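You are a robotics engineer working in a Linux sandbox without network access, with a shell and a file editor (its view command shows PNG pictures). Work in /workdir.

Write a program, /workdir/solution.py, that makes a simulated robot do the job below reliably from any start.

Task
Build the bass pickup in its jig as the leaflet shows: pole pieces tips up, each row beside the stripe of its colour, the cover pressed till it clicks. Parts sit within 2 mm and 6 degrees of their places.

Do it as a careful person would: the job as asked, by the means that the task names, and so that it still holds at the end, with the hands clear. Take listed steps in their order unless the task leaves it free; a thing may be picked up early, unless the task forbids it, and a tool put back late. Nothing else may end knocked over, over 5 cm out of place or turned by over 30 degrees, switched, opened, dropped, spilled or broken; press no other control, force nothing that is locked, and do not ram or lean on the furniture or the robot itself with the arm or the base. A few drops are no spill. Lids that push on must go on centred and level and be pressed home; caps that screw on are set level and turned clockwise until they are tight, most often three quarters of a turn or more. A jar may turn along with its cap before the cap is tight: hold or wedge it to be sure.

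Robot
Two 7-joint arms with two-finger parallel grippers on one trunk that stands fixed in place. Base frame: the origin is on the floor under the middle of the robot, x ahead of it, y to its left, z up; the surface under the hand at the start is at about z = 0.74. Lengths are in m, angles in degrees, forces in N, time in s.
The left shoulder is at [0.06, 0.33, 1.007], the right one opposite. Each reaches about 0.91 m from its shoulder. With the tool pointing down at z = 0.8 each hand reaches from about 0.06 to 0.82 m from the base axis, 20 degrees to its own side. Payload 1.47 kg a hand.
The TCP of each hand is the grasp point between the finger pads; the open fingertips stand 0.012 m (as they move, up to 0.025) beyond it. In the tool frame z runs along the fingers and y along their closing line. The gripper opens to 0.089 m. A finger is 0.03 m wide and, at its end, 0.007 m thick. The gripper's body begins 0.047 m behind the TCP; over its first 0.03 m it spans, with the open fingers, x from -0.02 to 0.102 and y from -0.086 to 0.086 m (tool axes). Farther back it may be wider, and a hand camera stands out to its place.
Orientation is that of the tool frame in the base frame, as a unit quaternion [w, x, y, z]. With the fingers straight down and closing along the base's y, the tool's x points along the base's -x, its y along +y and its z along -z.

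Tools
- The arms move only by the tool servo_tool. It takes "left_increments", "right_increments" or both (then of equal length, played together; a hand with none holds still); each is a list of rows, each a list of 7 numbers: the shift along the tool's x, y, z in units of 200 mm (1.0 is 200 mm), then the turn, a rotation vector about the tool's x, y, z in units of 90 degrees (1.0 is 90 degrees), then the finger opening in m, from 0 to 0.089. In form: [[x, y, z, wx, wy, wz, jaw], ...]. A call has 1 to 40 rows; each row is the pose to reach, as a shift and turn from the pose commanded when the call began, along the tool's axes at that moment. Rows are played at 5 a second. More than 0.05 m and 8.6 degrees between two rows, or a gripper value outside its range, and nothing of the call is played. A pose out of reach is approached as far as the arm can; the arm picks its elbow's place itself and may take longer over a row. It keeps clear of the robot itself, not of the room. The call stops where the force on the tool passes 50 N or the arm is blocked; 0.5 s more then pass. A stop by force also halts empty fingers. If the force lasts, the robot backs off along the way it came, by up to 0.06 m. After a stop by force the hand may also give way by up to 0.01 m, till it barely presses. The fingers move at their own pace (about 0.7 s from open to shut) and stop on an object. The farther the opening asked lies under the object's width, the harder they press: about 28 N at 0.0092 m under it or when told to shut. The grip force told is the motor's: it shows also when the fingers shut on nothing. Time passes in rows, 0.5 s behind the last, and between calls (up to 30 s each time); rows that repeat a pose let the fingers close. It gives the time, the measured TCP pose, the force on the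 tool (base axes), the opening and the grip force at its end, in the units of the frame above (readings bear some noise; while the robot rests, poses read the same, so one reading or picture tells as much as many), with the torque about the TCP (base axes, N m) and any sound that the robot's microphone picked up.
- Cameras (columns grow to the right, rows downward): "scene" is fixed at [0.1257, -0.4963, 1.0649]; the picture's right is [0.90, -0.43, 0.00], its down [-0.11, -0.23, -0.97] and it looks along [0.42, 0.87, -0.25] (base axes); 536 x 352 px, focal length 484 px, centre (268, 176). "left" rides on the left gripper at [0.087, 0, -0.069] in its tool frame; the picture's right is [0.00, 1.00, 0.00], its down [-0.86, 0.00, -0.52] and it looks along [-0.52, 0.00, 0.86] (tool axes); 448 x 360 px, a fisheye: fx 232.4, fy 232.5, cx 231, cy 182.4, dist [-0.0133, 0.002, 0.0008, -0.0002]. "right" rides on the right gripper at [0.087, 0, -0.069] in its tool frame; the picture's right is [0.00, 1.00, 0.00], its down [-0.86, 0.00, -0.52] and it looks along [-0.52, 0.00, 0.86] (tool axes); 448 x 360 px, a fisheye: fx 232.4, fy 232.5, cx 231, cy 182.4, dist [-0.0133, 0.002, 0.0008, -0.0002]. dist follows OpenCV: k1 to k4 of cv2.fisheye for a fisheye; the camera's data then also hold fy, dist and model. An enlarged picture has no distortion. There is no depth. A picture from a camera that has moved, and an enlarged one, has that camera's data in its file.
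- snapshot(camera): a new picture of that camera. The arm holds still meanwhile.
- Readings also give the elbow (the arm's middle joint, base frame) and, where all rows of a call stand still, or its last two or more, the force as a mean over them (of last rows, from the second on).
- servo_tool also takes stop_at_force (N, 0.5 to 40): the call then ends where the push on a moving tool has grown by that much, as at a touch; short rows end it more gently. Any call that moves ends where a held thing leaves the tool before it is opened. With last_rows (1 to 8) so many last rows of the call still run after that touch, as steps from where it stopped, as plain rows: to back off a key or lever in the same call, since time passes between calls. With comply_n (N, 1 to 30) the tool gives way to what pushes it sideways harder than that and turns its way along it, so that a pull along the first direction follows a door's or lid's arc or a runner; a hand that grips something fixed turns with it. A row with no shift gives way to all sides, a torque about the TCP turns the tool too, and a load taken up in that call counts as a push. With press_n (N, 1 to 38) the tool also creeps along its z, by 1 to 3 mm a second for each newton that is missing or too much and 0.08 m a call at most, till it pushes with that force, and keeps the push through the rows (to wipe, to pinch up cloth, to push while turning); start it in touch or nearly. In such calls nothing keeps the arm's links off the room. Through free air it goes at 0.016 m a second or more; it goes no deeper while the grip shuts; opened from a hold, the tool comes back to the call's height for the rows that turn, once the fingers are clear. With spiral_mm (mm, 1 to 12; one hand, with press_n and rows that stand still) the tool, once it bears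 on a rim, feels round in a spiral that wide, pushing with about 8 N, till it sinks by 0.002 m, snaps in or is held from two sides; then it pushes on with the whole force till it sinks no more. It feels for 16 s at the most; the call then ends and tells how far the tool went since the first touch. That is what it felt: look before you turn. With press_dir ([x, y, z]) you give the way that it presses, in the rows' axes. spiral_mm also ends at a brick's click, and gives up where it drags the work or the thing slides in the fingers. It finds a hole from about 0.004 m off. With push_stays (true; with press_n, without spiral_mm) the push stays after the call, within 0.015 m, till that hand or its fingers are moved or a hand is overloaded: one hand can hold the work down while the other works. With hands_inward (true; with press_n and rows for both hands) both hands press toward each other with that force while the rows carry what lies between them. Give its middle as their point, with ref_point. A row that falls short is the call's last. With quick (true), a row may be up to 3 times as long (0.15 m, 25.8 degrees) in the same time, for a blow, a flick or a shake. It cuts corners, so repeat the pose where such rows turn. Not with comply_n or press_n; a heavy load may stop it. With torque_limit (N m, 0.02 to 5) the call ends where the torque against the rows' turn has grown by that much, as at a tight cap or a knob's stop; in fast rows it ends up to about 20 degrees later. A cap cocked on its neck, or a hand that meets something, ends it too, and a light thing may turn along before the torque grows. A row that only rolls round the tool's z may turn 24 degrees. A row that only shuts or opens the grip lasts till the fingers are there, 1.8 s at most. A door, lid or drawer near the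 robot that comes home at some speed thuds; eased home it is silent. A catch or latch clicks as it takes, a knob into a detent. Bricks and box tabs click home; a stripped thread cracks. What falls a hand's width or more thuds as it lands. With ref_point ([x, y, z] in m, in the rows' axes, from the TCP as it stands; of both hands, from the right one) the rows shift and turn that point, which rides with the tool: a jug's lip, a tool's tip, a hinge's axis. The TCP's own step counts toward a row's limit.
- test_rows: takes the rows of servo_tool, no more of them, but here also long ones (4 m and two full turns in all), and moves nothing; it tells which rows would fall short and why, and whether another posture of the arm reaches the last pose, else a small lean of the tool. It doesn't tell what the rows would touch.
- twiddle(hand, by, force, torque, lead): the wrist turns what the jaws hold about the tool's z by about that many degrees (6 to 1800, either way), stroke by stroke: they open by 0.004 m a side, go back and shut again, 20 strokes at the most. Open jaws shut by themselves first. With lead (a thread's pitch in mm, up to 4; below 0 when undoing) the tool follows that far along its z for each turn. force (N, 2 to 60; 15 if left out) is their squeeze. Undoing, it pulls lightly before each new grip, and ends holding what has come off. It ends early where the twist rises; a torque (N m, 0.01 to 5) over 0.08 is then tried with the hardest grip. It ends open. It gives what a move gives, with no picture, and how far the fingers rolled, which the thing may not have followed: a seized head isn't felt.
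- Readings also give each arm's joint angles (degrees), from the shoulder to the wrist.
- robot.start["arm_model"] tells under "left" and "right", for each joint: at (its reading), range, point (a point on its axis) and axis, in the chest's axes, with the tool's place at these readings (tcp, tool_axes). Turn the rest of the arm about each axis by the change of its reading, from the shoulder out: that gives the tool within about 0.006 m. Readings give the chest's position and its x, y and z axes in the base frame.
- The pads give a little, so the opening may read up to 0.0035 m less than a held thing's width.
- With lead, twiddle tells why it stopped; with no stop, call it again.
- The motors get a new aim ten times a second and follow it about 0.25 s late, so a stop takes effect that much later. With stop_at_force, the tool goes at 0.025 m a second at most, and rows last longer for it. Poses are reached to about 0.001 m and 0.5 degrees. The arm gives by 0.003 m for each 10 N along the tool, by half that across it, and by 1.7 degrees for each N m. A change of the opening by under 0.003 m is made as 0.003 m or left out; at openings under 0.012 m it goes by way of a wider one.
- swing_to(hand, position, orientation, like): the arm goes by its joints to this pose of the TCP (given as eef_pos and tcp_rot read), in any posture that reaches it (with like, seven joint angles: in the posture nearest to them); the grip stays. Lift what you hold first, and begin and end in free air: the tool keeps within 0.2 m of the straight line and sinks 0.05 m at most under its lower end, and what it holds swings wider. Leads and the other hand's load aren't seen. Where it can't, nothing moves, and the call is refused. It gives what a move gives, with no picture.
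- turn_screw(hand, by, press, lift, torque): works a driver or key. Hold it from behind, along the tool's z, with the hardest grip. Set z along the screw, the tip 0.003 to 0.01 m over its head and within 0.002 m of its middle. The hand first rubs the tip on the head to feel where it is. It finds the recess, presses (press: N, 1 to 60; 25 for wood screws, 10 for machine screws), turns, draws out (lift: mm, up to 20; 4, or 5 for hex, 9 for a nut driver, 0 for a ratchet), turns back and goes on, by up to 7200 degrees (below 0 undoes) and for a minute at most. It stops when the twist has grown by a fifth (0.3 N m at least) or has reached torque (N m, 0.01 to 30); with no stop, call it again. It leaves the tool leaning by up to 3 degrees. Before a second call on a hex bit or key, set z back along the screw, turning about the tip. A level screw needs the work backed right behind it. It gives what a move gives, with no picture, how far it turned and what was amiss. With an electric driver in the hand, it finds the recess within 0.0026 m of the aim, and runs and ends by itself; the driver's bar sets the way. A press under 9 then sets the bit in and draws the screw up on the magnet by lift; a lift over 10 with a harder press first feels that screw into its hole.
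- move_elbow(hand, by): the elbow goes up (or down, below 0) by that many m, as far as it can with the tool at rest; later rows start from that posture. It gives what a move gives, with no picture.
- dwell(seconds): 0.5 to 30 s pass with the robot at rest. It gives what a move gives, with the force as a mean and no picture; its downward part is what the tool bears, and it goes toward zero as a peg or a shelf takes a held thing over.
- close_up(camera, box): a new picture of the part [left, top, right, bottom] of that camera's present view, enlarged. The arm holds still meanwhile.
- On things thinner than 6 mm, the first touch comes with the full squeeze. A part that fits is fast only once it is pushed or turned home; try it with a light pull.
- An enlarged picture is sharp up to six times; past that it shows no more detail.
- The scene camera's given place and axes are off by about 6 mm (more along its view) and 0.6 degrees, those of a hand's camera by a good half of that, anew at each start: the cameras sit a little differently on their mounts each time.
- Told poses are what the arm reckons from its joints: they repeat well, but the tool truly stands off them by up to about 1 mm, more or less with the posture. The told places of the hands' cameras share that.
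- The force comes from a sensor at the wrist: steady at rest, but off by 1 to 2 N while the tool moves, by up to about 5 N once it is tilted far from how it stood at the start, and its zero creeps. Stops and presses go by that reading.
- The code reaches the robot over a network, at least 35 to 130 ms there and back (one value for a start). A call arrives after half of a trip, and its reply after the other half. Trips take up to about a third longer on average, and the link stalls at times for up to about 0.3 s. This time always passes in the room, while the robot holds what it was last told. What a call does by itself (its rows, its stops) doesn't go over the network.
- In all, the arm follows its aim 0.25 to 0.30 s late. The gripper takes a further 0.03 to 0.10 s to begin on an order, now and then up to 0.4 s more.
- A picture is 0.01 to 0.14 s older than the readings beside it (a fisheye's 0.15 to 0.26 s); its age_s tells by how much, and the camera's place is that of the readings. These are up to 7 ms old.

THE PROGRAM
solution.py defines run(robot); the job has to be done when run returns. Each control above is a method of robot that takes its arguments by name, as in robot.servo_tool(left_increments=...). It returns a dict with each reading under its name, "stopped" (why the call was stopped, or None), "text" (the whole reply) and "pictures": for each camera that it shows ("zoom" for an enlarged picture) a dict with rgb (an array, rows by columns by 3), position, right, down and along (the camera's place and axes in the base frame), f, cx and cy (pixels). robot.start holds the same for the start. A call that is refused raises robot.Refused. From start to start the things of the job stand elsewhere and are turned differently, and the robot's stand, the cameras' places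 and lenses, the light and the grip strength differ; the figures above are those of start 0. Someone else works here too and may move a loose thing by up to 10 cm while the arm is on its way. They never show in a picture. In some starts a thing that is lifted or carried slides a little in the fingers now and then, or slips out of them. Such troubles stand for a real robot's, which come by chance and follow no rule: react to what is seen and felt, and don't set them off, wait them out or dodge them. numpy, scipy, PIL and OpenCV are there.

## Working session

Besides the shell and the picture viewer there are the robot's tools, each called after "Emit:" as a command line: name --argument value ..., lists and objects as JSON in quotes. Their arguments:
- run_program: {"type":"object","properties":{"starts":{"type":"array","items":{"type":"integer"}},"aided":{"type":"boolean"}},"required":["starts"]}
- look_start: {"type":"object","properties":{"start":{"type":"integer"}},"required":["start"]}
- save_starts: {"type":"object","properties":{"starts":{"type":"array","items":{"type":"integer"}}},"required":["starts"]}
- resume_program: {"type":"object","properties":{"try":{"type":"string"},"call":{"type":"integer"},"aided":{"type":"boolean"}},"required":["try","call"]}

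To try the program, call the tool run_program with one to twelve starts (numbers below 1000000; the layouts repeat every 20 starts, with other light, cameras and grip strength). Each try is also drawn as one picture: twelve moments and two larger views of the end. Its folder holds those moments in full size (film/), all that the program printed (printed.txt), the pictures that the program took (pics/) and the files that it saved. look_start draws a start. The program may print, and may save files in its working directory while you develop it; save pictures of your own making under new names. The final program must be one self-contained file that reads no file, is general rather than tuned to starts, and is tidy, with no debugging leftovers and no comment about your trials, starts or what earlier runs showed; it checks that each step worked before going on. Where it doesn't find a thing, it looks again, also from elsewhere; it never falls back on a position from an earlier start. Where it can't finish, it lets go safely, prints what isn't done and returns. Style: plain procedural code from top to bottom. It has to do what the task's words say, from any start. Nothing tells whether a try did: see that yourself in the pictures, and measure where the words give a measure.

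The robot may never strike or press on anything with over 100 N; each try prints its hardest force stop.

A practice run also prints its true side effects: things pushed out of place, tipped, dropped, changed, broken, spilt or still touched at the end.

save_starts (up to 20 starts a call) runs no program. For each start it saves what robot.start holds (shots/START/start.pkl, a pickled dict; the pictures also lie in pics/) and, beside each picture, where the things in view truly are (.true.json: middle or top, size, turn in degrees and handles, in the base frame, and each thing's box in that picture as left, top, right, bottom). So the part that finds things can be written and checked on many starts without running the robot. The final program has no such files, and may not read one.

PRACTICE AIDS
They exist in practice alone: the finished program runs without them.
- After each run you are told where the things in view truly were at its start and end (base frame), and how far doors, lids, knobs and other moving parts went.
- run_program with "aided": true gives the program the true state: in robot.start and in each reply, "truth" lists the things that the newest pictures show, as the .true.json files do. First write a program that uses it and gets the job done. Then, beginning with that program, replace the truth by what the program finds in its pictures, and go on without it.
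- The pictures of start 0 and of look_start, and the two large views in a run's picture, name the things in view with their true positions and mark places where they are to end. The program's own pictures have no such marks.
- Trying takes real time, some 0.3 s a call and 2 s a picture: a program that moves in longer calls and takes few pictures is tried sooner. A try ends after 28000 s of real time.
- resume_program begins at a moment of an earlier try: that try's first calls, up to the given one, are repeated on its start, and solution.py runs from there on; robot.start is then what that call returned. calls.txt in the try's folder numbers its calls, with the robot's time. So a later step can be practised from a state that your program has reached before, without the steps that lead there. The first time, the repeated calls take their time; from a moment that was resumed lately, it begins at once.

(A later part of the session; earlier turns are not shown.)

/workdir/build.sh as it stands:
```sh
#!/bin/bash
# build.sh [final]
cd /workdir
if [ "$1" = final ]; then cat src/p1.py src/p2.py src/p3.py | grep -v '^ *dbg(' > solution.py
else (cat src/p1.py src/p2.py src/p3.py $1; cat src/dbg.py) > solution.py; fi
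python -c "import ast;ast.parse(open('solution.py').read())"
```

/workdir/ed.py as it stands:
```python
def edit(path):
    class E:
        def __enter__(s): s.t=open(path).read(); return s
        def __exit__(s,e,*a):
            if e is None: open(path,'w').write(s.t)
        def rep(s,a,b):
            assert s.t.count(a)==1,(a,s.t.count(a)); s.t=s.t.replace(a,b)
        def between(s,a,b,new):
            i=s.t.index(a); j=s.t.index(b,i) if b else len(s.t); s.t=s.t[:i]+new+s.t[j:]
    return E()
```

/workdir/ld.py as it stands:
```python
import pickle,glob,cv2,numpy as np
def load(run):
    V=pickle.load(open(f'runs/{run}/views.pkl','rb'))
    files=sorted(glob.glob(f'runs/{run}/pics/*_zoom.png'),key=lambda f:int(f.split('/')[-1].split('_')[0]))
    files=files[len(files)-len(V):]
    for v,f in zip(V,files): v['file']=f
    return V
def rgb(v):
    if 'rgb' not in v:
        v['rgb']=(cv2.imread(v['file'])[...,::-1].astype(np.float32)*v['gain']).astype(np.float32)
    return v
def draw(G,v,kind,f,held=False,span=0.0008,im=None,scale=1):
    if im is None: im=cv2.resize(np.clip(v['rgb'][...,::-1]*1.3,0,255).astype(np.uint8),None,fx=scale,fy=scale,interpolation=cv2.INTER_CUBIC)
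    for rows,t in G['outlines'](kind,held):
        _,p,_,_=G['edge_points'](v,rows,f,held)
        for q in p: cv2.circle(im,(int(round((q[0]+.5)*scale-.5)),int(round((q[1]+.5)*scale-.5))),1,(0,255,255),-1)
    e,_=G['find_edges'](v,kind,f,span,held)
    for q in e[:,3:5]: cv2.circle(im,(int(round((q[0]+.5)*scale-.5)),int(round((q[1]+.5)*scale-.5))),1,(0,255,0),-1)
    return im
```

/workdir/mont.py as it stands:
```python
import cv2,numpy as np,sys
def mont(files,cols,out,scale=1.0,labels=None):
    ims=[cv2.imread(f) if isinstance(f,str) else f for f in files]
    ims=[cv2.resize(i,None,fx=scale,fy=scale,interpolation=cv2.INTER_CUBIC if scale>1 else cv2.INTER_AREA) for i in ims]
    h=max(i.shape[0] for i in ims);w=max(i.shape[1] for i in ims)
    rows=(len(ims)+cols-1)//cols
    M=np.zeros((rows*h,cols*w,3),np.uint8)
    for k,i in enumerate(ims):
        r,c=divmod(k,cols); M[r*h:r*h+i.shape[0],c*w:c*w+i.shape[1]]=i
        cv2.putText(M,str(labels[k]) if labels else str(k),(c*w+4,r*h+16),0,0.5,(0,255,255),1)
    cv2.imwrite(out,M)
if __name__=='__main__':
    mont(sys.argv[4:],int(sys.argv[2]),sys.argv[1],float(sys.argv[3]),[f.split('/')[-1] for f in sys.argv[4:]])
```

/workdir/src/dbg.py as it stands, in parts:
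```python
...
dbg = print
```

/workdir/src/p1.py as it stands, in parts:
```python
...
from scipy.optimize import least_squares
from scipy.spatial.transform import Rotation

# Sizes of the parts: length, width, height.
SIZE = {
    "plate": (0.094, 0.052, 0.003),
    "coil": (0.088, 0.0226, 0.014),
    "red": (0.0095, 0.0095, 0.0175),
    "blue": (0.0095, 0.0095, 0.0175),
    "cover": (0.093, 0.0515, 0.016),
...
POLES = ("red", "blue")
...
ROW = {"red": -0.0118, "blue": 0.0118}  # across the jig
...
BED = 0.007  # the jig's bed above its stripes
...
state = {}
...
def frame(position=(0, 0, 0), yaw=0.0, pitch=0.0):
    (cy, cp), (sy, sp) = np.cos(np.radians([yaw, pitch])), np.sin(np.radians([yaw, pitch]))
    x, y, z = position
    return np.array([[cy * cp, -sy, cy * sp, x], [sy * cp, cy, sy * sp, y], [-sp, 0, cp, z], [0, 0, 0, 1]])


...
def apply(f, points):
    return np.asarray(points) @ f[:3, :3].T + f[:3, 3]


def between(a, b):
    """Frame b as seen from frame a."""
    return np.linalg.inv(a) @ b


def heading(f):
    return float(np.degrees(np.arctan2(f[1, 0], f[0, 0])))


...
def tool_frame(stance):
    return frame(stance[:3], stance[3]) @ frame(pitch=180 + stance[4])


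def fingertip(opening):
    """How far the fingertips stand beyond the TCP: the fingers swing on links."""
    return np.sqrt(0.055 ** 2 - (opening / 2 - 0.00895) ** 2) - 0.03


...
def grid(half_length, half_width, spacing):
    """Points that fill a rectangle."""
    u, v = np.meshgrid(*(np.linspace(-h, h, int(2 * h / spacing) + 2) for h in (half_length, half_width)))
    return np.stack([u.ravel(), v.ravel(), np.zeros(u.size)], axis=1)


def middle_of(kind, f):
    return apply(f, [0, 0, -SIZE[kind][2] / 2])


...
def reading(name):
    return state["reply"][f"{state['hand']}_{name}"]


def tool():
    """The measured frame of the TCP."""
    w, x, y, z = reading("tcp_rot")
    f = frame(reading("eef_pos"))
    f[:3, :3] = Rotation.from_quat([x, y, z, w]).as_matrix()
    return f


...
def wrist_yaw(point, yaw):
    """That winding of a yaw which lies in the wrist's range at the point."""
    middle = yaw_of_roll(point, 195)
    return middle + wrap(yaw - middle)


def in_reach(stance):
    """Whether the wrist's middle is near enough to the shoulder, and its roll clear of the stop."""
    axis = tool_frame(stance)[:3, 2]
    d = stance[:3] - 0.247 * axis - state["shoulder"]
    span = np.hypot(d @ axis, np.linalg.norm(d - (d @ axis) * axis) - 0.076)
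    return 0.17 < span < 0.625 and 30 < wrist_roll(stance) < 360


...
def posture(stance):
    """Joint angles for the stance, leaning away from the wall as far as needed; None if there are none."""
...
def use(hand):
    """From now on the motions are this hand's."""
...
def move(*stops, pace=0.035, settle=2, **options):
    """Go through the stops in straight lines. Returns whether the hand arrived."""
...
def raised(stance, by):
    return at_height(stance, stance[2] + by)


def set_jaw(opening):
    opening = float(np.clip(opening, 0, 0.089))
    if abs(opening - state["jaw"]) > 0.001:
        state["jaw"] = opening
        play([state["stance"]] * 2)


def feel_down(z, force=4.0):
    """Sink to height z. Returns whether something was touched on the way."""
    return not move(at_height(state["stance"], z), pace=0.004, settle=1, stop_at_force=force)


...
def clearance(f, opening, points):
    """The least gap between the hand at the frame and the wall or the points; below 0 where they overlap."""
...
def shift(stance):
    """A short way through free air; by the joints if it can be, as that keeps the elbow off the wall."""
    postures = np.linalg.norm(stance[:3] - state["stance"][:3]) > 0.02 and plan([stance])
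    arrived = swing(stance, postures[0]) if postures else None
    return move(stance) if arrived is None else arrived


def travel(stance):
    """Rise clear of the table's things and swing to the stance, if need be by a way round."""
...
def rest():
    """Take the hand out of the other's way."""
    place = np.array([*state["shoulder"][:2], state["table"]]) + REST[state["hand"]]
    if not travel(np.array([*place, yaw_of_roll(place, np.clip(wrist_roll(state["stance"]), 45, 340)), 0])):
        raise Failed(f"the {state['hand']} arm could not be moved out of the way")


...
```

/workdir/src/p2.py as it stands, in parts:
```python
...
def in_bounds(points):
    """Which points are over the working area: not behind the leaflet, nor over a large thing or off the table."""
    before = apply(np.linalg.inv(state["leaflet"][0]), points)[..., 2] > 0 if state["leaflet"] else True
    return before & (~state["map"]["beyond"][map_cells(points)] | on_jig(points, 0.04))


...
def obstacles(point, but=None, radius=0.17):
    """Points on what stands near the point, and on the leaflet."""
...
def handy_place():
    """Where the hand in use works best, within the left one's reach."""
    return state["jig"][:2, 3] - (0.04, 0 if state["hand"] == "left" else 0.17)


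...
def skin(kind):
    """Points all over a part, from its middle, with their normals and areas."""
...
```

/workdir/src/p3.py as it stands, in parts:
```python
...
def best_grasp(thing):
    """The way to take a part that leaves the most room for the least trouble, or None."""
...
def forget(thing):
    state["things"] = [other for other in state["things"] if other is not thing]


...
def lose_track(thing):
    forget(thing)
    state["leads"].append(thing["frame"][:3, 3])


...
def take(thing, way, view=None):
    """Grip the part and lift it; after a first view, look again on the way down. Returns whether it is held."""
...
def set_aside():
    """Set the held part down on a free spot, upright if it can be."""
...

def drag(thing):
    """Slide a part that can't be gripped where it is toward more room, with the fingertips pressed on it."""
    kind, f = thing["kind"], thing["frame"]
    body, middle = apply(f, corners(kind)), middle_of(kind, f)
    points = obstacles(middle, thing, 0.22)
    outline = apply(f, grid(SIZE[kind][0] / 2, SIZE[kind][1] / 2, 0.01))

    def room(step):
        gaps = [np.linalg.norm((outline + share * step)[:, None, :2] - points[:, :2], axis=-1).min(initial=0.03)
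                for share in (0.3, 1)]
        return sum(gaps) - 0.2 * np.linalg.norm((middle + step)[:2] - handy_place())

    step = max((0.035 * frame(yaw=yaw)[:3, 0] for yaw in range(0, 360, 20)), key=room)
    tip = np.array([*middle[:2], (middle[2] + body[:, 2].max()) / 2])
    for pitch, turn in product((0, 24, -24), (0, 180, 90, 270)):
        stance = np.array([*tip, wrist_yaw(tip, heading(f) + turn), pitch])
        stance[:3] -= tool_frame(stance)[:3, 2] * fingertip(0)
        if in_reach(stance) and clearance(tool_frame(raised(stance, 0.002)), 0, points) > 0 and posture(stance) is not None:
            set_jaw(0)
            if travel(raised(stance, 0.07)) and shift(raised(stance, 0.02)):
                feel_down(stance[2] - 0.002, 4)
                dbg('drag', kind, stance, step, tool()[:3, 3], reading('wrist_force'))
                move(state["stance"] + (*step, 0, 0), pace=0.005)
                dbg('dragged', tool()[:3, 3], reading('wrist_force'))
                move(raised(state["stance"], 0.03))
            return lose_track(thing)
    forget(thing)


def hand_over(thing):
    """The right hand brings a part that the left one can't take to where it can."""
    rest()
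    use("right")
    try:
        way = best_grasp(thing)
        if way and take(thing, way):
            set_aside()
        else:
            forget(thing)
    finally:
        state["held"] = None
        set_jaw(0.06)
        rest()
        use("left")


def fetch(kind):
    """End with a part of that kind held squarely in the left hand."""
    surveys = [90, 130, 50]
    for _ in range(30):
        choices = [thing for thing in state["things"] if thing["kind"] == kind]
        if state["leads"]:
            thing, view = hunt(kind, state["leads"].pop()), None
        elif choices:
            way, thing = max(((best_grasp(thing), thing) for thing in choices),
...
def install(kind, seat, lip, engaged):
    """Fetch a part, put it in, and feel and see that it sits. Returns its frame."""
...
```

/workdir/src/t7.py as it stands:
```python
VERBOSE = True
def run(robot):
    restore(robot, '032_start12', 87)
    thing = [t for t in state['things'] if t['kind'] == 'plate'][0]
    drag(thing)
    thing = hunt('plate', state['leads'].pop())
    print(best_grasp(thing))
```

Emit:
resume_program --try "032_start12" --call 87 --aided true

```text
start 12: the program ran to its end; ended at 164 s after 32 calls; force stops 0; side effects: none; picture: runs/033_start12/film.png
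truly, at the start (base frame, m): brass base plate middle [0.552, 0.346, 0.757], turned -60.0 degrees; pickup coil middle [0.351, 0.459, 0.747], turned -26.0 degrees; pickup coil middle [0.301, 0.259, 0.747], turned -32.0 degrees; red-tipped pole piece middle [0.289, 0.081, 0.754], turned -77.0 degrees; blue-tipped pole piece middle [0.354, 0.154, 0.749], turned -117.0 degrees; blue-tipped pole piece middle [0.302, 0.023, 0.754], turned -77.0 degrees; red-tipped pole piece middle [0.47, 0.071, 0.749], turned -97.0 degrees; blue-tipped pole piece middle [0.513, 0.169, 0.749], turned 83.0 degrees; red-tipped pole piece middle [0.534, 0.205, 0.749], turned -126.0 degrees; red-tipped pole piece middle [0.462, 0.037, 0.749], turned -45.0 degrees; blue-tipped pole piece middle [0.444, -0.003, 0.749], turned 30.0 degrees; eight-hole pickup cover middle [0.551, 0.02, 0.748], turned 68.0 degrees; magnet block middle [0.316, 0.041, 0.745], turned -77.0 degrees; white power plug middle [0.427, -0.136, 0.745], turned 90.0 degrees; white power lead middle [0.316, -0.16, 0.742]; white power plug middle [0.427, -0.184, 0.745], turned 90.0 degrees
truly, at the end (base frame, m): brass base plate middle [0.503, 0.326, 0.745], turned -66.0 degrees; pickup coil middle [0.351, 0.459, 0.747], turned -26.0 degrees; pickup coil middle [0.301, 0.259, 0.747], turned -32.0 degrees; red-tipped pole piece middle [0.289, 0.081, 0.754], turned -77.0 degrees; blue-tipped pole piece middle [0.354, 0.154, 0.749], turned -117.0 degrees; blue-tipped pole piece middle [0.302, 0.023, 0.754], turned -77.0 degrees; red-tipped pole piece middle [0.47, 0.071, 0.749], turned -97.0 degrees; blue-tipped pole piece middle [0.513, 0.169, 0.749], turned 83.0 degrees; red-tipped pole piece middle [0.534, 0.205,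 0.749], turned -126.0 degrees; red-tipped pole piece middle [0.462, 0.037, 0.749], turned -45.0 degrees; blue-tipped pole piece middle [0.444, -0.003, 0.749], turned 30.0 degrees; eight-hole pickup cover middle [0.551, 0.02, 0.748], turned 68.0 degrees; small cork block middle [0.552, 0.346, 0.746], turned -60.0 degrees; pickup leaflet middle [0.73, 0.212, 0.873], turned -86.0 degrees; white power plug middle [0.427, -0.355, 0.745], turned 90.0 degrees; yellow patch plug middle [0.417, -0.294, 0.747], turned 90.0 degrees
```

```bash
cd /workdir && grep -v 'swing_to\|dwell\|route' runs/033*/log.txt | cut -c1-260
```

```text
[117s v0 c88]     servo_tool [0.4703, 0.362, 0.8309] stopped: None J [76.9, 12.3, -80.9, 139.4, 18.9, 40.0, -108.6] F [0.2, 0.2, 0.2] []
[121s v0 c91]     servo_tool [0.5076, 0.333, 0.7675] stopped: stopped in row 7 (left hand): the force on the tool changed by as much as was asked; the commanded pose now lies on the row's line, as far along as the tool got J [47.3, 24.5, -46.2, 132.0, 31.6, 34
[123s v0 c91] drag plate [  0.5076   0.333    0.7678 118.4678   0.    ] [ 0.0061 -0.0345 -0.    ] [0.5076 0.333  0.7675] [0.0, -0.2, 0.4]
[123s v0 c92]     servo_tool [0.5133, 0.2987, 0.7677] stopped: None J [49.9, 25.2, -44.8, 130.6, 31.2, 35.1, -80.1] F [0.3, -0.1, 0.1] []
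[126s v0 c92] dragged [0.5133 0.2987 0.7677] [0.3, -0.1, 0.1]
[126s v0 c93]     servo_tool [0.5137, 0.2987, 0.7972] stopped: None J [53.2, 20.6, -49.1, 130.6, 25.2, 38.3, -76.0] F [0.3, 0.1, 0.0] []
[127s v0 c94]     servo_tool [0.5137, 0.2987, 0.7972] stopped: None J [53.2, 20.6, -49.1, 130.6, 25.3, 38.3, -76.0] F [0.2, 0.2, 0.0] []
[145s v3 c105]    off plan [ 126.   18. -123.  141.   19.   51.   79.] [-5.  3.  5. -0.  4.  1. -3.]
[146s v4 c107] hunt plate 4 [503.5 326.  744.2] tilt 1 yaw 113 TRUE err [ 0.5 -0.  -0.8] tilt 0 yaw -66.0 merit 0.75
[159s v6 c114]    off plan [  44.   20.  -48.  124.   22.   45. -109.] [-5. -2.  5.  0. -3. -1.  2.]
[164s v8 c119] hunt plate 4 [503.2 325.1 747.2] tilt 11 yaw -67 TRUE err [ 0.2 -0.9  2.2] tilt 0 yaw -66.0 merit 0.78
[164s v8 c119] hunt share 0.88
[164s v8 c119] hunt fit [503.7 325.3 742.9] tilt 0 yaw -66 TRUE err [ 0.7 -0.7 -2.1] tilt 0 yaw -66.0
[164s v8 c119] None
[164s v8 c119] real 61 views 8
```

```bash
cd /workdir && cat > t_drag.py <<'EOF'
import pickle,sys
exec(open('src/p1.py').read()); exec(open('src/p2.py').read()); exec(open('src/p3.py').read())
from mont import mont
from ld import *
state.update(pickle.load(open(f'runs/033_start12/state.pkl','rb')))
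th=[t for t in state['things'] if t['kind']=='plate'][0]; f=th['frame']
P=obstacles(f[:3,3],th,0.22); im=np.zeros((400,400,3),np.uint8)
for pts,c in ((P,(255,255,255)),(apply(f,grid(0.047,0.026,0.004)),(0,200,255))):
    for p in pts: cv2.circle(im,(int(200-(p[1]-f[1,3])*1500),int(200-(p[0]-f[0,3])*1500)),1,c,-1)
V=load('033_start12')
mont([im,cv2.imread(V[0]['file']),cv2.imread(V[7]['file'])],3,'tmp/m.png',1.0,['map','0','7'])
EOF
python t_drag.py
```

```text
(no output)
```

View /workdir/tmp/m.png

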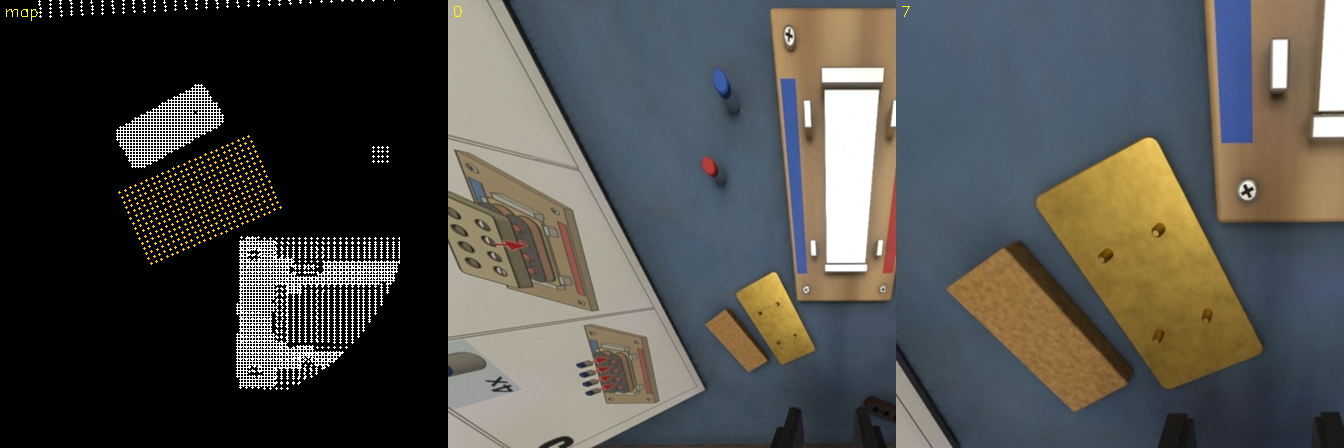

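```bash
cd /workdir && python - <<'EOF'
from ed import edit
with edit('src/p1.py') as e:
    e.rep('''from scipy.spatial.transform import Rotation
''','''from scipy.spatial import KDTree
from scipy.spatial.transform import Rotation
''')
with edit('src/p3.py') as e:
    e.between('''def drag(thing):''','''def hand_over(thing):''','''def drag(thing):
    """Slide a part that can't be gripped where it is toward more room, with the fingertips pressed on it."""
    kind, f = thing["kind"], thing["frame"]
    middle, body = middle_of(kind, f), apply(f, skin(kind)[0] - (0, 0, SIZE[kind][2] / 2))
    points = obstacles(middle, thing, 0.25)
    plan_of_points = KDTree(points[:, :2])

    def room(step):
        gaps = [plan_of_points.query((body + share * step)[:, :2])[0].min() for share in np.linspace(0.2, 1, 5)]
        return (min(gaps[-1], 0.025) + 4 * min(*gaps, 0.004) + in_bounds(body + step).mean()
                - 0.05 * np.linalg.norm((middle + step)[:2] - handy_place()))

    step = max((length * frame(yaw=yaw)[:3, 0] for length in (0.03, 0.08) for yaw in range(0, 360, 10)), key=room)
    tip = np.array([*middle[:2], body[np.linalg.norm((body - middle)[:, :2], axis=1) < 0.016, 2].max()])
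    for pitch, turn in product((0, 24, -24), (0, 180, 90, 270)):
        stance = np.array([*tip, wrist_yaw(tip, heading(f) + turn), pitch])
        stance[:3] -= tool_frame(stance)[:3, 2] * fingertip(0)
        if all(in_reach(end) and clearance(tool_frame(raised(end, 0.002)), 0, points) > 0 and posture(end) is not None
               for end in (stance, stance + (*step, 0, 0))):
            set_jaw(0)
            if travel(raised(stance, 0.07)) and shift(raised(stance, 0.02)) and feel_down(stance[2] - 0.003, 3):
                dbg('drag', kind, stance, step, tool()[:3, 3], reading('wrist_force'))
                move(state["stance"] + (*step, 0, 0), pace=0.005, press_n=4)
                dbg('dragged', tool()[:3, 3], reading('wrist_force'))
            move(raised(state["stance"], 0.03))
            return lose_track(thing)
    forget(thing)


''')
EOF
./build.sh src/t7.py
```

```text
(no output)
```

Emit:
resume_program --try "032_start12" --call 87 --aided true

```text
start 12: the program ran to its end; ended at 165 s after 32 calls; force stops 0; side effects: none; picture: runs/034_start12/film.png
truly, at the start (base frame, m): brass base plate middle [0.552, 0.346, 0.757], turned -60.0 degrees; pickup coil middle [0.351, 0.459, 0.747], turned -26.0 degrees; pickup coil middle [0.301, 0.259, 0.747], turned -32.0 degrees; red-tipped pole piece middle [0.289, 0.081, 0.754], turned -77.0 degrees; blue-tipped pole piece middle [0.354, 0.154, 0.749], turned -117.0 degrees; blue-tipped pole piece middle [0.302, 0.023, 0.754], turned -77.0 degrees; red-tipped pole piece middle [0.47, 0.071, 0.749], turned -97.0 degrees; blue-tipped pole piece middle [0.513, 0.169, 0.749], turned 83.0 degrees; red-tipped pole piece middle [0.534, 0.205, 0.749], turned -126.0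 degrees; red-tipped pole piece middle [0.462, 0.037, 0.749], turned -45.0 degrees; blue-tipped pole piece middle [0.444, -0.003, 0.749], turned 30.0 degrees; eight-hole pickup cover middle [0.551, 0.02, 0.748], turned 68.0 degrees; magnet block middle [0.316, 0.041, 0.745], turned -77.0 degrees; white power plug middle [0.427, -0.136, 0.745], turned 90.0 degrees; white power lead middle [0.316, -0.16, 0.742]; white power plug middle [0.427, -0.184, 0.745], turned 90.0 degrees
truly, at the end (base frame, m): brass base plate middle [0.461, 0.388, 0.745], turned -61.0 degrees; pickup coil middle [0.351, 0.459, 0.747], turned -26.0 degrees; pickup coil middle [0.301, 0.259, 0.747], turned -32.0 degrees; blue-tipped pole piece middle [0.302, 0.023, 0.754], turned -77.0 degrees; red-tipped pole piece middle [0.47, 0.071, 0.749], turned -97.0 degrees; blue-tipped pole piece middle [0.513, 0.169, 0.749], turned 83.0 degrees; red-tipped pole piece middle [0.534, 0.205, 0.749], turned -126.0 degrees; red-tipped pole piece middle [0.462, 0.037, 0.749], turned -45.0 degrees; blue-tipped pole piece middle [0.444, -0.003, 0.749], turned 30.0 degrees; eight-hole pickup cover middle [0.551, 0.02, 0.748], turned 68.0 degrees; small cork block middle [0.552, 0.346, 0.746], turned -60.0 degrees; white power plug middle [0.427, -0.355, 0.745], turned 90.0 degrees; yellow patch plug middle [0.417, -0.294, 0.747], turned 90.0 degrees; yellow patch lead middle [0.306, -0.27, 0.743]; pedal board middle [0.539, -0.38, 0.782], turned -90.0 degrees; yellow patch plug middle [0.417, -0.246, 0.747], turned 90.0 degrees
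```

```bash
cd /workdir && grep -v 'swing_to\|dwell\|route' runs/034*/log.txt | cut -c1-260
```

```text
[117s v0 c88]     servo_tool [0.4702, 0.3619, 0.8307] stopped: None J [76.9, 12.3, -80.9, 139.4, 18.9, 40.0, -108.6] F [0.1, 0.0, 0.2] []
[121s v0 c91]     servo_tool [0.5077, 0.3328, 0.7678] stopped: stopped in row 7 (left hand): the force on the tool changed by as much as was asked; the commanded pose now lies on the row's line, as far along as the tool got J [47.3, 24.6, -46.3, 132.0, 31.8, 3
[123s v0 c91] drag plate [  0.5076   0.333    0.7686 118.4678   0.    ] [-0.0514  0.0613 -0.    ] [0.5077 0.3328 0.7678] [0.1, -0.1, 0.7]
[123s v0 c92]     servo_tool [0.4565, 0.3937, 0.7674] stopped: None J [44.8, 17.1, -51.1, 142.1, 27.5, 29.8, -90.8] F [0.7, -1.5, 3.5] []
[127s v0 c92] dragged [0.4565 0.3937 0.7674] [0.7, -1.5, 3.5]
[127s v0 c93]     servo_tool [0.4564, 0.3943, 0.7955] stopped: None J [50.9, 10.9, -58.6, 142.5, 17.1, 33.0, -83.3] F [0.2, -0.1, 0.1] []
[129s v0 c94]     servo_tool [0.4563, 0.394, 0.7968] stopped: None J [51.1, 10.6, -58.9, 142.5, 16.7, 33.1, -83.0] F [0.2, 0.0, 0.0] []
[146s v3 c105]    off plan [ 126.   18. -123.  141.   19.   51.   79.] [-5.  3.  5. -0.  4.  1. -3.]
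[148s v4 c107] hunt plate 4 [462.3 388.  747.5] tilt 5 yaw 118 TRUE err [1.3 0.  2.5] tilt 0 yaw -61.0 merit 0.6
[165s v8 c119] hunt plate 4 [460.8 387.6 746.3] tilt 7 yaw -61 TRUE err [-0.2 -0.4  1.3] tilt 0 yaw -61.0 merit 0.74
[165s v8 c119] hunt share 1.0
[165s v8 c119] hunt fit [462.  388.3 742.5] tilt 0 yaw -62 TRUE err [ 1.   0.3 -2.5] tilt 0 yaw -61.0
[165s v8 c119] {'stance': array([  0.462 ,   0.3883,   0.764 , 118.3982,   0.    ]), 'least': np.float64(0.052), 'width': np.float64(0.052), 'opening': np.float64(0.06), 'square': True, 'cost': np.float64(2.027393748784465e-05), 'sink': np.float64(0.003), 'gap
[165s v8 c119] real 56 views 8
```

```bash
cd /workdir && python - <<'EOF'
from ed import edit
with edit('src/p3.py') as e:
    e.between('''def hand_over(thing):''','''def fetch(kind):''','''def hand_over(thing):
    """The right hand brings a part to where the left one can take it. Returns whether there was a way to try."""
    use("right")
    way = best_grasp(thing)
    use("left")
    if way is None:
        return False
    rest()
    use("right")
    try:
        if take(thing, way):
            set_aside()
        else:
            lose_track(thing)
    finally:
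        if not state["held"]:
            rest()
            use("left")
    return True


''')
    e.rep('''            hand_over(thing)
        elif not take''','''            if not hand_over(thing):
                drag(thing)
        elif not take''')
EOF
sed -i 's/> 260:/> 260 * DROPS ** 0.7:/' src/dbg.py
cat > src/d2.py <<'EOF'
VERBOSE = True
DROPS = 3
SEED = 2
def build():
    plate = install("plate", state["jig"] @ frame([0, 0, BED + SIZE["plate"][2]]), 0.002, 0.0015)
    plate = plate @ frame(yaw=180 * (abs(heading(between(state["jig"], plate))) > 90))
    coils = {colour: install("coil", plate @ frame([0, ROW[colour], SIZE["coil"][2]]), 0.008, 0.006)
             for colour in POLES}
    install("cover", plate @ frame([0, 0, SIZE["cover"][2]]), 0.014, 0.003)
    dbg('DONE')
EOF
./build.sh src/d2.py
```

```text
(no output)
```

Emit:
run_program --starts '[2,7,9,11,14]' --aided true

```text
start 2: the program ran to its end; ended at 452 s after 352 calls; force stops 0; side effects: none; picture: runs/035_start2/film.png
truly, at the start (base frame, m): brass base plate middle [0.582, 0.337, 0.757], turned -69.0 degrees; pickup coil middle [0.443, 0.299, 0.747], turned -20.0 degrees; pickup coil middle [0.345, 0.311, 0.747], turned -108.0 degrees; red-tipped pole piece middle [0.398, 0.136, 0.749], turned 124.0 degrees; blue-tipped pole piece middle [0.358, 0.182, 0.749], turned 115.0 degrees; blue-tipped pole piece middle [0.447, 0.106, 0.749], turned 30.0 degrees; red-tipped pole piece middle [0.43, -0.045, 0.754], turned -90.0 degrees; blue-tipped pole piece middle [0.419, 0.18, 0.749], turned -156.0 degrees; red-tipped pole piece middle [0.62, 0.135, 0.749], turned 1.0 degrees; red-tipped pole piece middle [0.555, 0.003, 0.749], turned -121.0 degrees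; blue-tipped pole piece middle [0.563, -0.083, 0.749], turned 64.0 degrees; eight-hole pickup cover middle [0.62, 0.019, 0.748], turned -89.0 degrees; magnet block middle [0.448, 0.0, 0.745], turned -90.0 degrees; white power lead middle [0.416, -0.21, 0.742]; white power plug middle [0.527, -0.186, 0.745], turned 90.0 degrees; white power plug middle [0.527, -0.234, 0.745], turned 90.0 degrees
truly, at the end (base frame, m): brass base plate middle [0.528, 0.17, 0.765], turned -90.0 degrees; pickup coil middle [0.54, 0.17, 0.77], turned -90.0 degrees; pickup coil middle [0.516, 0.17, 0.77], turned -90.0 degrees; red-tipped pole piece middle [0.398, 0.136, 0.749], turned 124.0 degrees; blue-tipped pole piece middle [0.358, 0.182, 0.749], turned 115.0 degrees; blue-tipped pole piece middle [0.447, 0.106, 0.749], turned 30.0 degrees; red-tipped pole piece middle [0.43, -0.045, 0.754], turned -90.0 degrees; blue-tipped pole piece middle [0.419, 0.18, 0.749], turned -156.0 degrees; red-tipped pole piece middle [0.62, 0.135, 0.749], turned 1.0 degrees; red-tipped pole piece middle [0.555, 0.003, 0.749], turned -121.0 degrees; blue-tipped pole piece middle [0.563, -0.083, 0.749], turned 64.0 degrees; eight-hole pickup cover middle [0.528, 0.17, 0.771], turned -90.0 degrees; small cork block middle [0.582, 0.337, 0.746], turned -69.0 degrees; yellow patch lead middle [0.406, -0.32, 0.743]; yellow patch plug middle [0.517, -0.344, 0.747], turned 90.0 degrees; yellow patch plug middle [0.517, -0.296, 0.747], turned 90.0 degrees

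start 7: the program ran to its end; ended at 556 s after 422 calls; force stops 0; side effects: none; picture: runs/035_start7/film.png
truly, at the start (base frame, m): brass base plate middle [0.504, 0.373, 0.757], turned -69.0 degrees; pickup coil middle [0.385, 0.179, 0.747], turned -39.0 degrees; pickup coil middle [0.641, 0.067, 0.747], turned -98.0 degrees; red-tipped pole piece middle [0.408, 0.088, 0.749], turned -54.0 degrees; blue-tipped pole piece middle [0.363, 0.009, 0.749], turned -133.0 degrees; blue-tipped pole piece middle [0.383, -0.036, 0.749], turned 37.0 degrees; red-tipped pole piece middle [0.435, -0.125, 0.749], turned 110.0 degrees; blue-tipped pole piece middle [0.613, 0.176, 0.749], turned -101.0 degrees; red-tipped pole piece middle [0.517, 0.015, 0.749], turned -130.0 degrees; red-tipped pole piece middle [0.599, -0.098, 0.749], turned -138.0 degrees; blue-tipped pole piece middle [0.634, -0.111, 0.749], turned -132.0 degrees; eight-hole pickup cover middle [0.569, 0.012, 0.748], turned -86.0 degrees; white power lead middle [0.416, -0.21, 0.742]; white power plug middle [0.527, -0.186, 0.745], turned 90.0 degrees; white power plug middle [0.527, -0.234, 0.745], turned 90.0 degrees; magnet block middle [0.448, 0.0, 0.745], turned -90.0 degrees
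truly, at the end (base frame, m): brass base plate middle [0.528, 0.17, 0.765], turned -90.0 degrees; pickup coil middle [0.61, 0.174, 0.751], turned -95.0 degrees; pickup coil middle [0.517, 0.17, 0.77], turned -90.0 degrees; red-tipped pole piece middle [0.408, 0.088, 0.749], turned -54.0 degrees; blue-tipped pole piece middle [0.363, 0.009, 0.749], turned -133.0 degrees; blue-tipped pole piece middle [0.383, -0.036, 0.749], turned 37.0 degrees; red-tipped pole piece middle [0.435, -0.125, 0.749], turned 110.0 degrees; red-tipped pole piece middle [0.517, 0.015, 0.749], turned -130.0 degrees; red-tipped pole piece middle [0.599, -0.098, 0.749], turned -138.0 degrees; blue-tipped pole piece middle [0.634, -0.111, 0.749], turned -132.0 degrees; eight-hole pickup cover middle [0.569, 0.012, 0.748], turned -86.0 degrees; small cork block middle [0.504, 0.373, 0.746], turned -69.0 degrees; yellow patch lead middle [0.406, -0.32, 0.743]; yellow patch plug middle [0.517, -0.344, 0.747], turned 90.0 degrees; yellow patch plug middle [0.517, -0.296, 0.747], turned 90.0 degrees; magnet block middle [0.448, 0.0, 0.745], turned -90.0 degrees

start 9: the program ran to its end; ended at 294 s after 217 calls; force stops 0; side effects: none; picture: runs/035_start9/film.png
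truly, at the start (base frame, m): brass base plate middle [0.59, 0.365, 0.757], turned -72.0 degrees; pickup coil middle [0.446, 0.436, 0.747], turned 132.0 degrees; pickup coil middle [0.347, 0.211, 0.747], turned -81.0 degrees; red-tipped pole piece middle [0.401, 0.281, 0.749], turned -21.0 degrees; blue-tipped pole piece middle [0.561, 0.06, 0.749], turned 122.0 degrees; red-tipped pole piece middle [0.43, -0.045, 0.754], turned -90.0 degrees; blue-tipped pole piece middle [0.348, 0.105, 0.749], turned 7.0 degrees; red-tipped pole piece middle [0.398, 0.16, 0.749], turned 23.0 degrees; red-tipped pole piece middle [0.37, 0.133, 0.749], turned -122.0 degrees; blue-tipped pole piece middle [0.467, -0.115, 0.749], turned -77.0 degrees; eight-hole pickup cover middle [0.588, -0.019, 0.748], turned -121.0 degrees; magnet block middle [0.448, 0.0, 0.745], turned -90.0 degrees; white power plug middle [0.527, -0.186, 0.745], turned 90.0 degrees; pickup leaflet middle [0.768, 0.069, 0.873], turned -89.0 degrees; white power lead middle [0.416, -0.21, 0.742]; white power plug middle [0.527, -0.234, 0.745], turned 90.0 degrees
truly, at the end (base frame, m): brass base plate middle [0.528, 0.17, 0.765], turned -90.0 degrees; pickup coil middle [0.539, 0.17, 0.77], turned 90.0 degrees; pickup coil middle [0.516, 0.17, 0.77], turned -89.0 degrees; red-tipped pole piece middle [0.401, 0.281, 0.749], turned -21.0 degrees; blue-tipped pole piece middle [0.561, 0.06, 0.749], turned 122.0 degrees; blue-tipped pole piece middle [0.597, 0.114, 0.749], turned -95.0 degrees; red-tipped pole piece middle [0.43, -0.045, 0.754], turned -90.0 degrees; blue-tipped pole piece middle [0.348, 0.105, 0.749], turned 7.0 degrees; red-tipped pole piece middle [0.398, 0.16, 0.749], turned 23.0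 degrees; red-tipped pole piece middle [0.37, 0.133, 0.749], turned -122.0 degrees; blue-tipped pole piece middle [0.467, -0.115, 0.749], turned -77.0 degrees; eight-hole pickup cover middle [0.528, 0.17, 0.771], turned -89.0 degrees; small cork block middle [0.59, 0.365, 0.746], turned -72.0 degrees; yellow patch lead middle [0.406, -0.32, 0.743]; yellow patch plug middle [0.517, -0.344, 0.747], turned 90.0 degrees; yellow patch plug middle [0.517, -0.296, 0.747], turned 90.0 degrees

start 11: the program ran to its end; ended at 508 s after 381 calls; force stops 0; side effects: none; picture: runs/035_start11/film.png
truly, at the start (base frame, m): brass base plate middle [0.626, 0.339, 0.757], turned -52.0 degrees; pickup coil middle [0.484, 0.326, 0.747], turned -98.0 degrees; pickup coil middle [0.373, 0.366, 0.747], turned -48.0 degrees; red-tipped pole piece middle [0.327, 0.147, 0.749], turned 21.0 degrees; blue-tipped pole piece middle [0.454, 0.14, 0.749], turned 99.0 degrees; blue-tipped pole piece middle [0.326, 0.028, 0.749], turned -9.0 degrees; red-tipped pole piece middle [0.36, -0.09, 0.749], turned 52.0 degrees; blue-tipped pole piece middle [0.604, 0.107, 0.749], turned 136.0 degrees; red-tipped pole piece middle [0.375, 0.047, 0.749], turned -7.0 degrees; red-tipped pole piece middle [0.481, -0.044, 0.754], turned -70.0 degrees; blue-tipped pole piece middle [0.326, -0.044, 0.749], turned 161.0 degrees; eight-hole pickup cover middle [0.602, 0.011, 0.748], turned -68.0 degrees; magnet block middle [0.459, -0.036, 0.745], turned -70.0 degrees; white power plug middle [0.527, -0.186, 0.745], turned 90.0 degrees; white power lead middle [0.416, -0.21, 0.742]; white power plug middle [0.527, -0.234, 0.745], turned 90.0 degrees
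truly, at the end (base frame, m): brass base plate middle [0.528, 0.17, 0.765], turned -90.0 degrees; pickup coil middle [0.425, 0.192, 0.751], turned 62.0 degrees; pickup coil middle [0.517, 0.169, 0.77], turned -90.0 degrees; red-tipped pole piece middle [0.327, 0.147, 0.749], turned 21.0 degrees; blue-tipped pole piece middle [0.454, 0.14, 0.749], turned 99.0 degrees; blue-tipped pole piece middle [0.326, 0.028, 0.749], turned -9.0 degrees; red-tipped pole piece middle [0.36, -0.09, 0.749], turned 52.0 degrees; blue-tipped pole piece middle [0.604, 0.107, 0.749], turned 136.0 degrees; red-tipped pole piece middle [0.375, 0.047, 0.749], turned -7.0 degrees; red-tipped pole piece middle [0.481, -0.044, 0.754], turned -70.0 degrees; blue-tipped pole piece middle [0.326, -0.044, 0.749], turned 161.0 degrees; eight-hole pickup cover middle [0.602, 0.011, 0.748], turned -68.0 degrees; small cork block middle [0.626, 0.339, 0.746], turned -52.0 degrees; yellow patch lead middle [0.406, -0.32, 0.743]; yellow patch plug middle [0.517, -0.344, 0.747], turned 90.0 degrees; yellow patch plug middle [0.517, -0.296, 0.747], turned 90.0 degrees

start 14: the program crashed; ended at 776 s after 562 calls; force stops 0; side effects: none; picture: runs/035_start14/film.png
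truly, at the start (base frame, m): brass base plate middle [0.636, 0.434, 0.757], turned -90.0 degrees; pickup coil middle [0.639, 0.535, 0.747], turned 144.0 degrees; pickup coil middle [0.481, 0.356, 0.747], turned 79.0 degrees; red-tipped pole piece middle [0.508, 0.235, 0.749], turned 155.0 degrees; blue-tipped pole piece middle [0.407, 0.107, 0.749], turned -91.0 degrees; blue-tipped pole piece middle [0.56, 0.005, 0.749], turned 44.0 degrees; red-tipped pole piece middle [0.394, 0.158, 0.749], turned -32.0 degrees; blue-tipped pole piece middle [0.385, 0.275, 0.749], turned 174.0 degrees; red-tipped pole piece middle [0.599, 0.13, 0.749], turned -24.0 degrees; red-tipped pole piece middle [0.48, 0.086, 0.754], turned -170.0 degrees; blue-tipped pole piece middle [0.492, -0.042, 0.749], turned -50.0 degrees; eight-hole pickup cover middle [0.621, 0.052, 0.748], turned -84.0 degrees; white power lead middle [0.466, -0.11, 0.742]; magnet block middle [0.498, 0.1, 0.745], turned -90.0 degrees; white power plug middle [0.577, -0.086, 0.745], turned 90.0 degrees; yellow patch lead middle [0.456, -0.22, 0.743]
truly, at the end (base frame, m): brass base plate middle [0.661, 0.434, 0.755], turned -92.0 degrees; pickup coil middle [0.639, 0.535, 0.747], turned 144.0 degrees; pickup coil middle [0.481, 0.356, 0.747], turned 79.0 degrees; red-tipped pole piece middle [0.508, 0.235, 0.749], turned 155.0 degrees; blue-tipped pole piece middle [0.407, 0.107, 0.749], turned -91.0 degrees; blue-tipped pole piece middle [0.56, 0.005, 0.749], turned 44.0 degrees; red-tipped pole piece middle [0.394, 0.158, 0.749], turned -32.0 degrees; blue-tipped pole piece middle [0.385, 0.275, 0.749], turned 174.0 degrees; red-tipped pole piece middle [0.599, 0.13, 0.749], turned -24.0 degrees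; red-tipped pole piece middle [0.48, 0.086, 0.754], turned -170.0 degrees; blue-tipped pole piece middle [0.492, -0.042, 0.749], turned -50.0 degrees; eight-hole pickup cover middle [0.621, 0.052, 0.748], turned -84.0 degrees; small cork block middle [0.638, 0.434, 0.746], turned -90.0 degrees; pickup leaflet middle [0.851, 0.309, 0.873], turned -78.0 degrees; yellow patch lead middle [0.456, -0.22, 0.743]; white power plug middle [0.577, -0.305, 0.745], turned 90.0 degrees
too many calls
```

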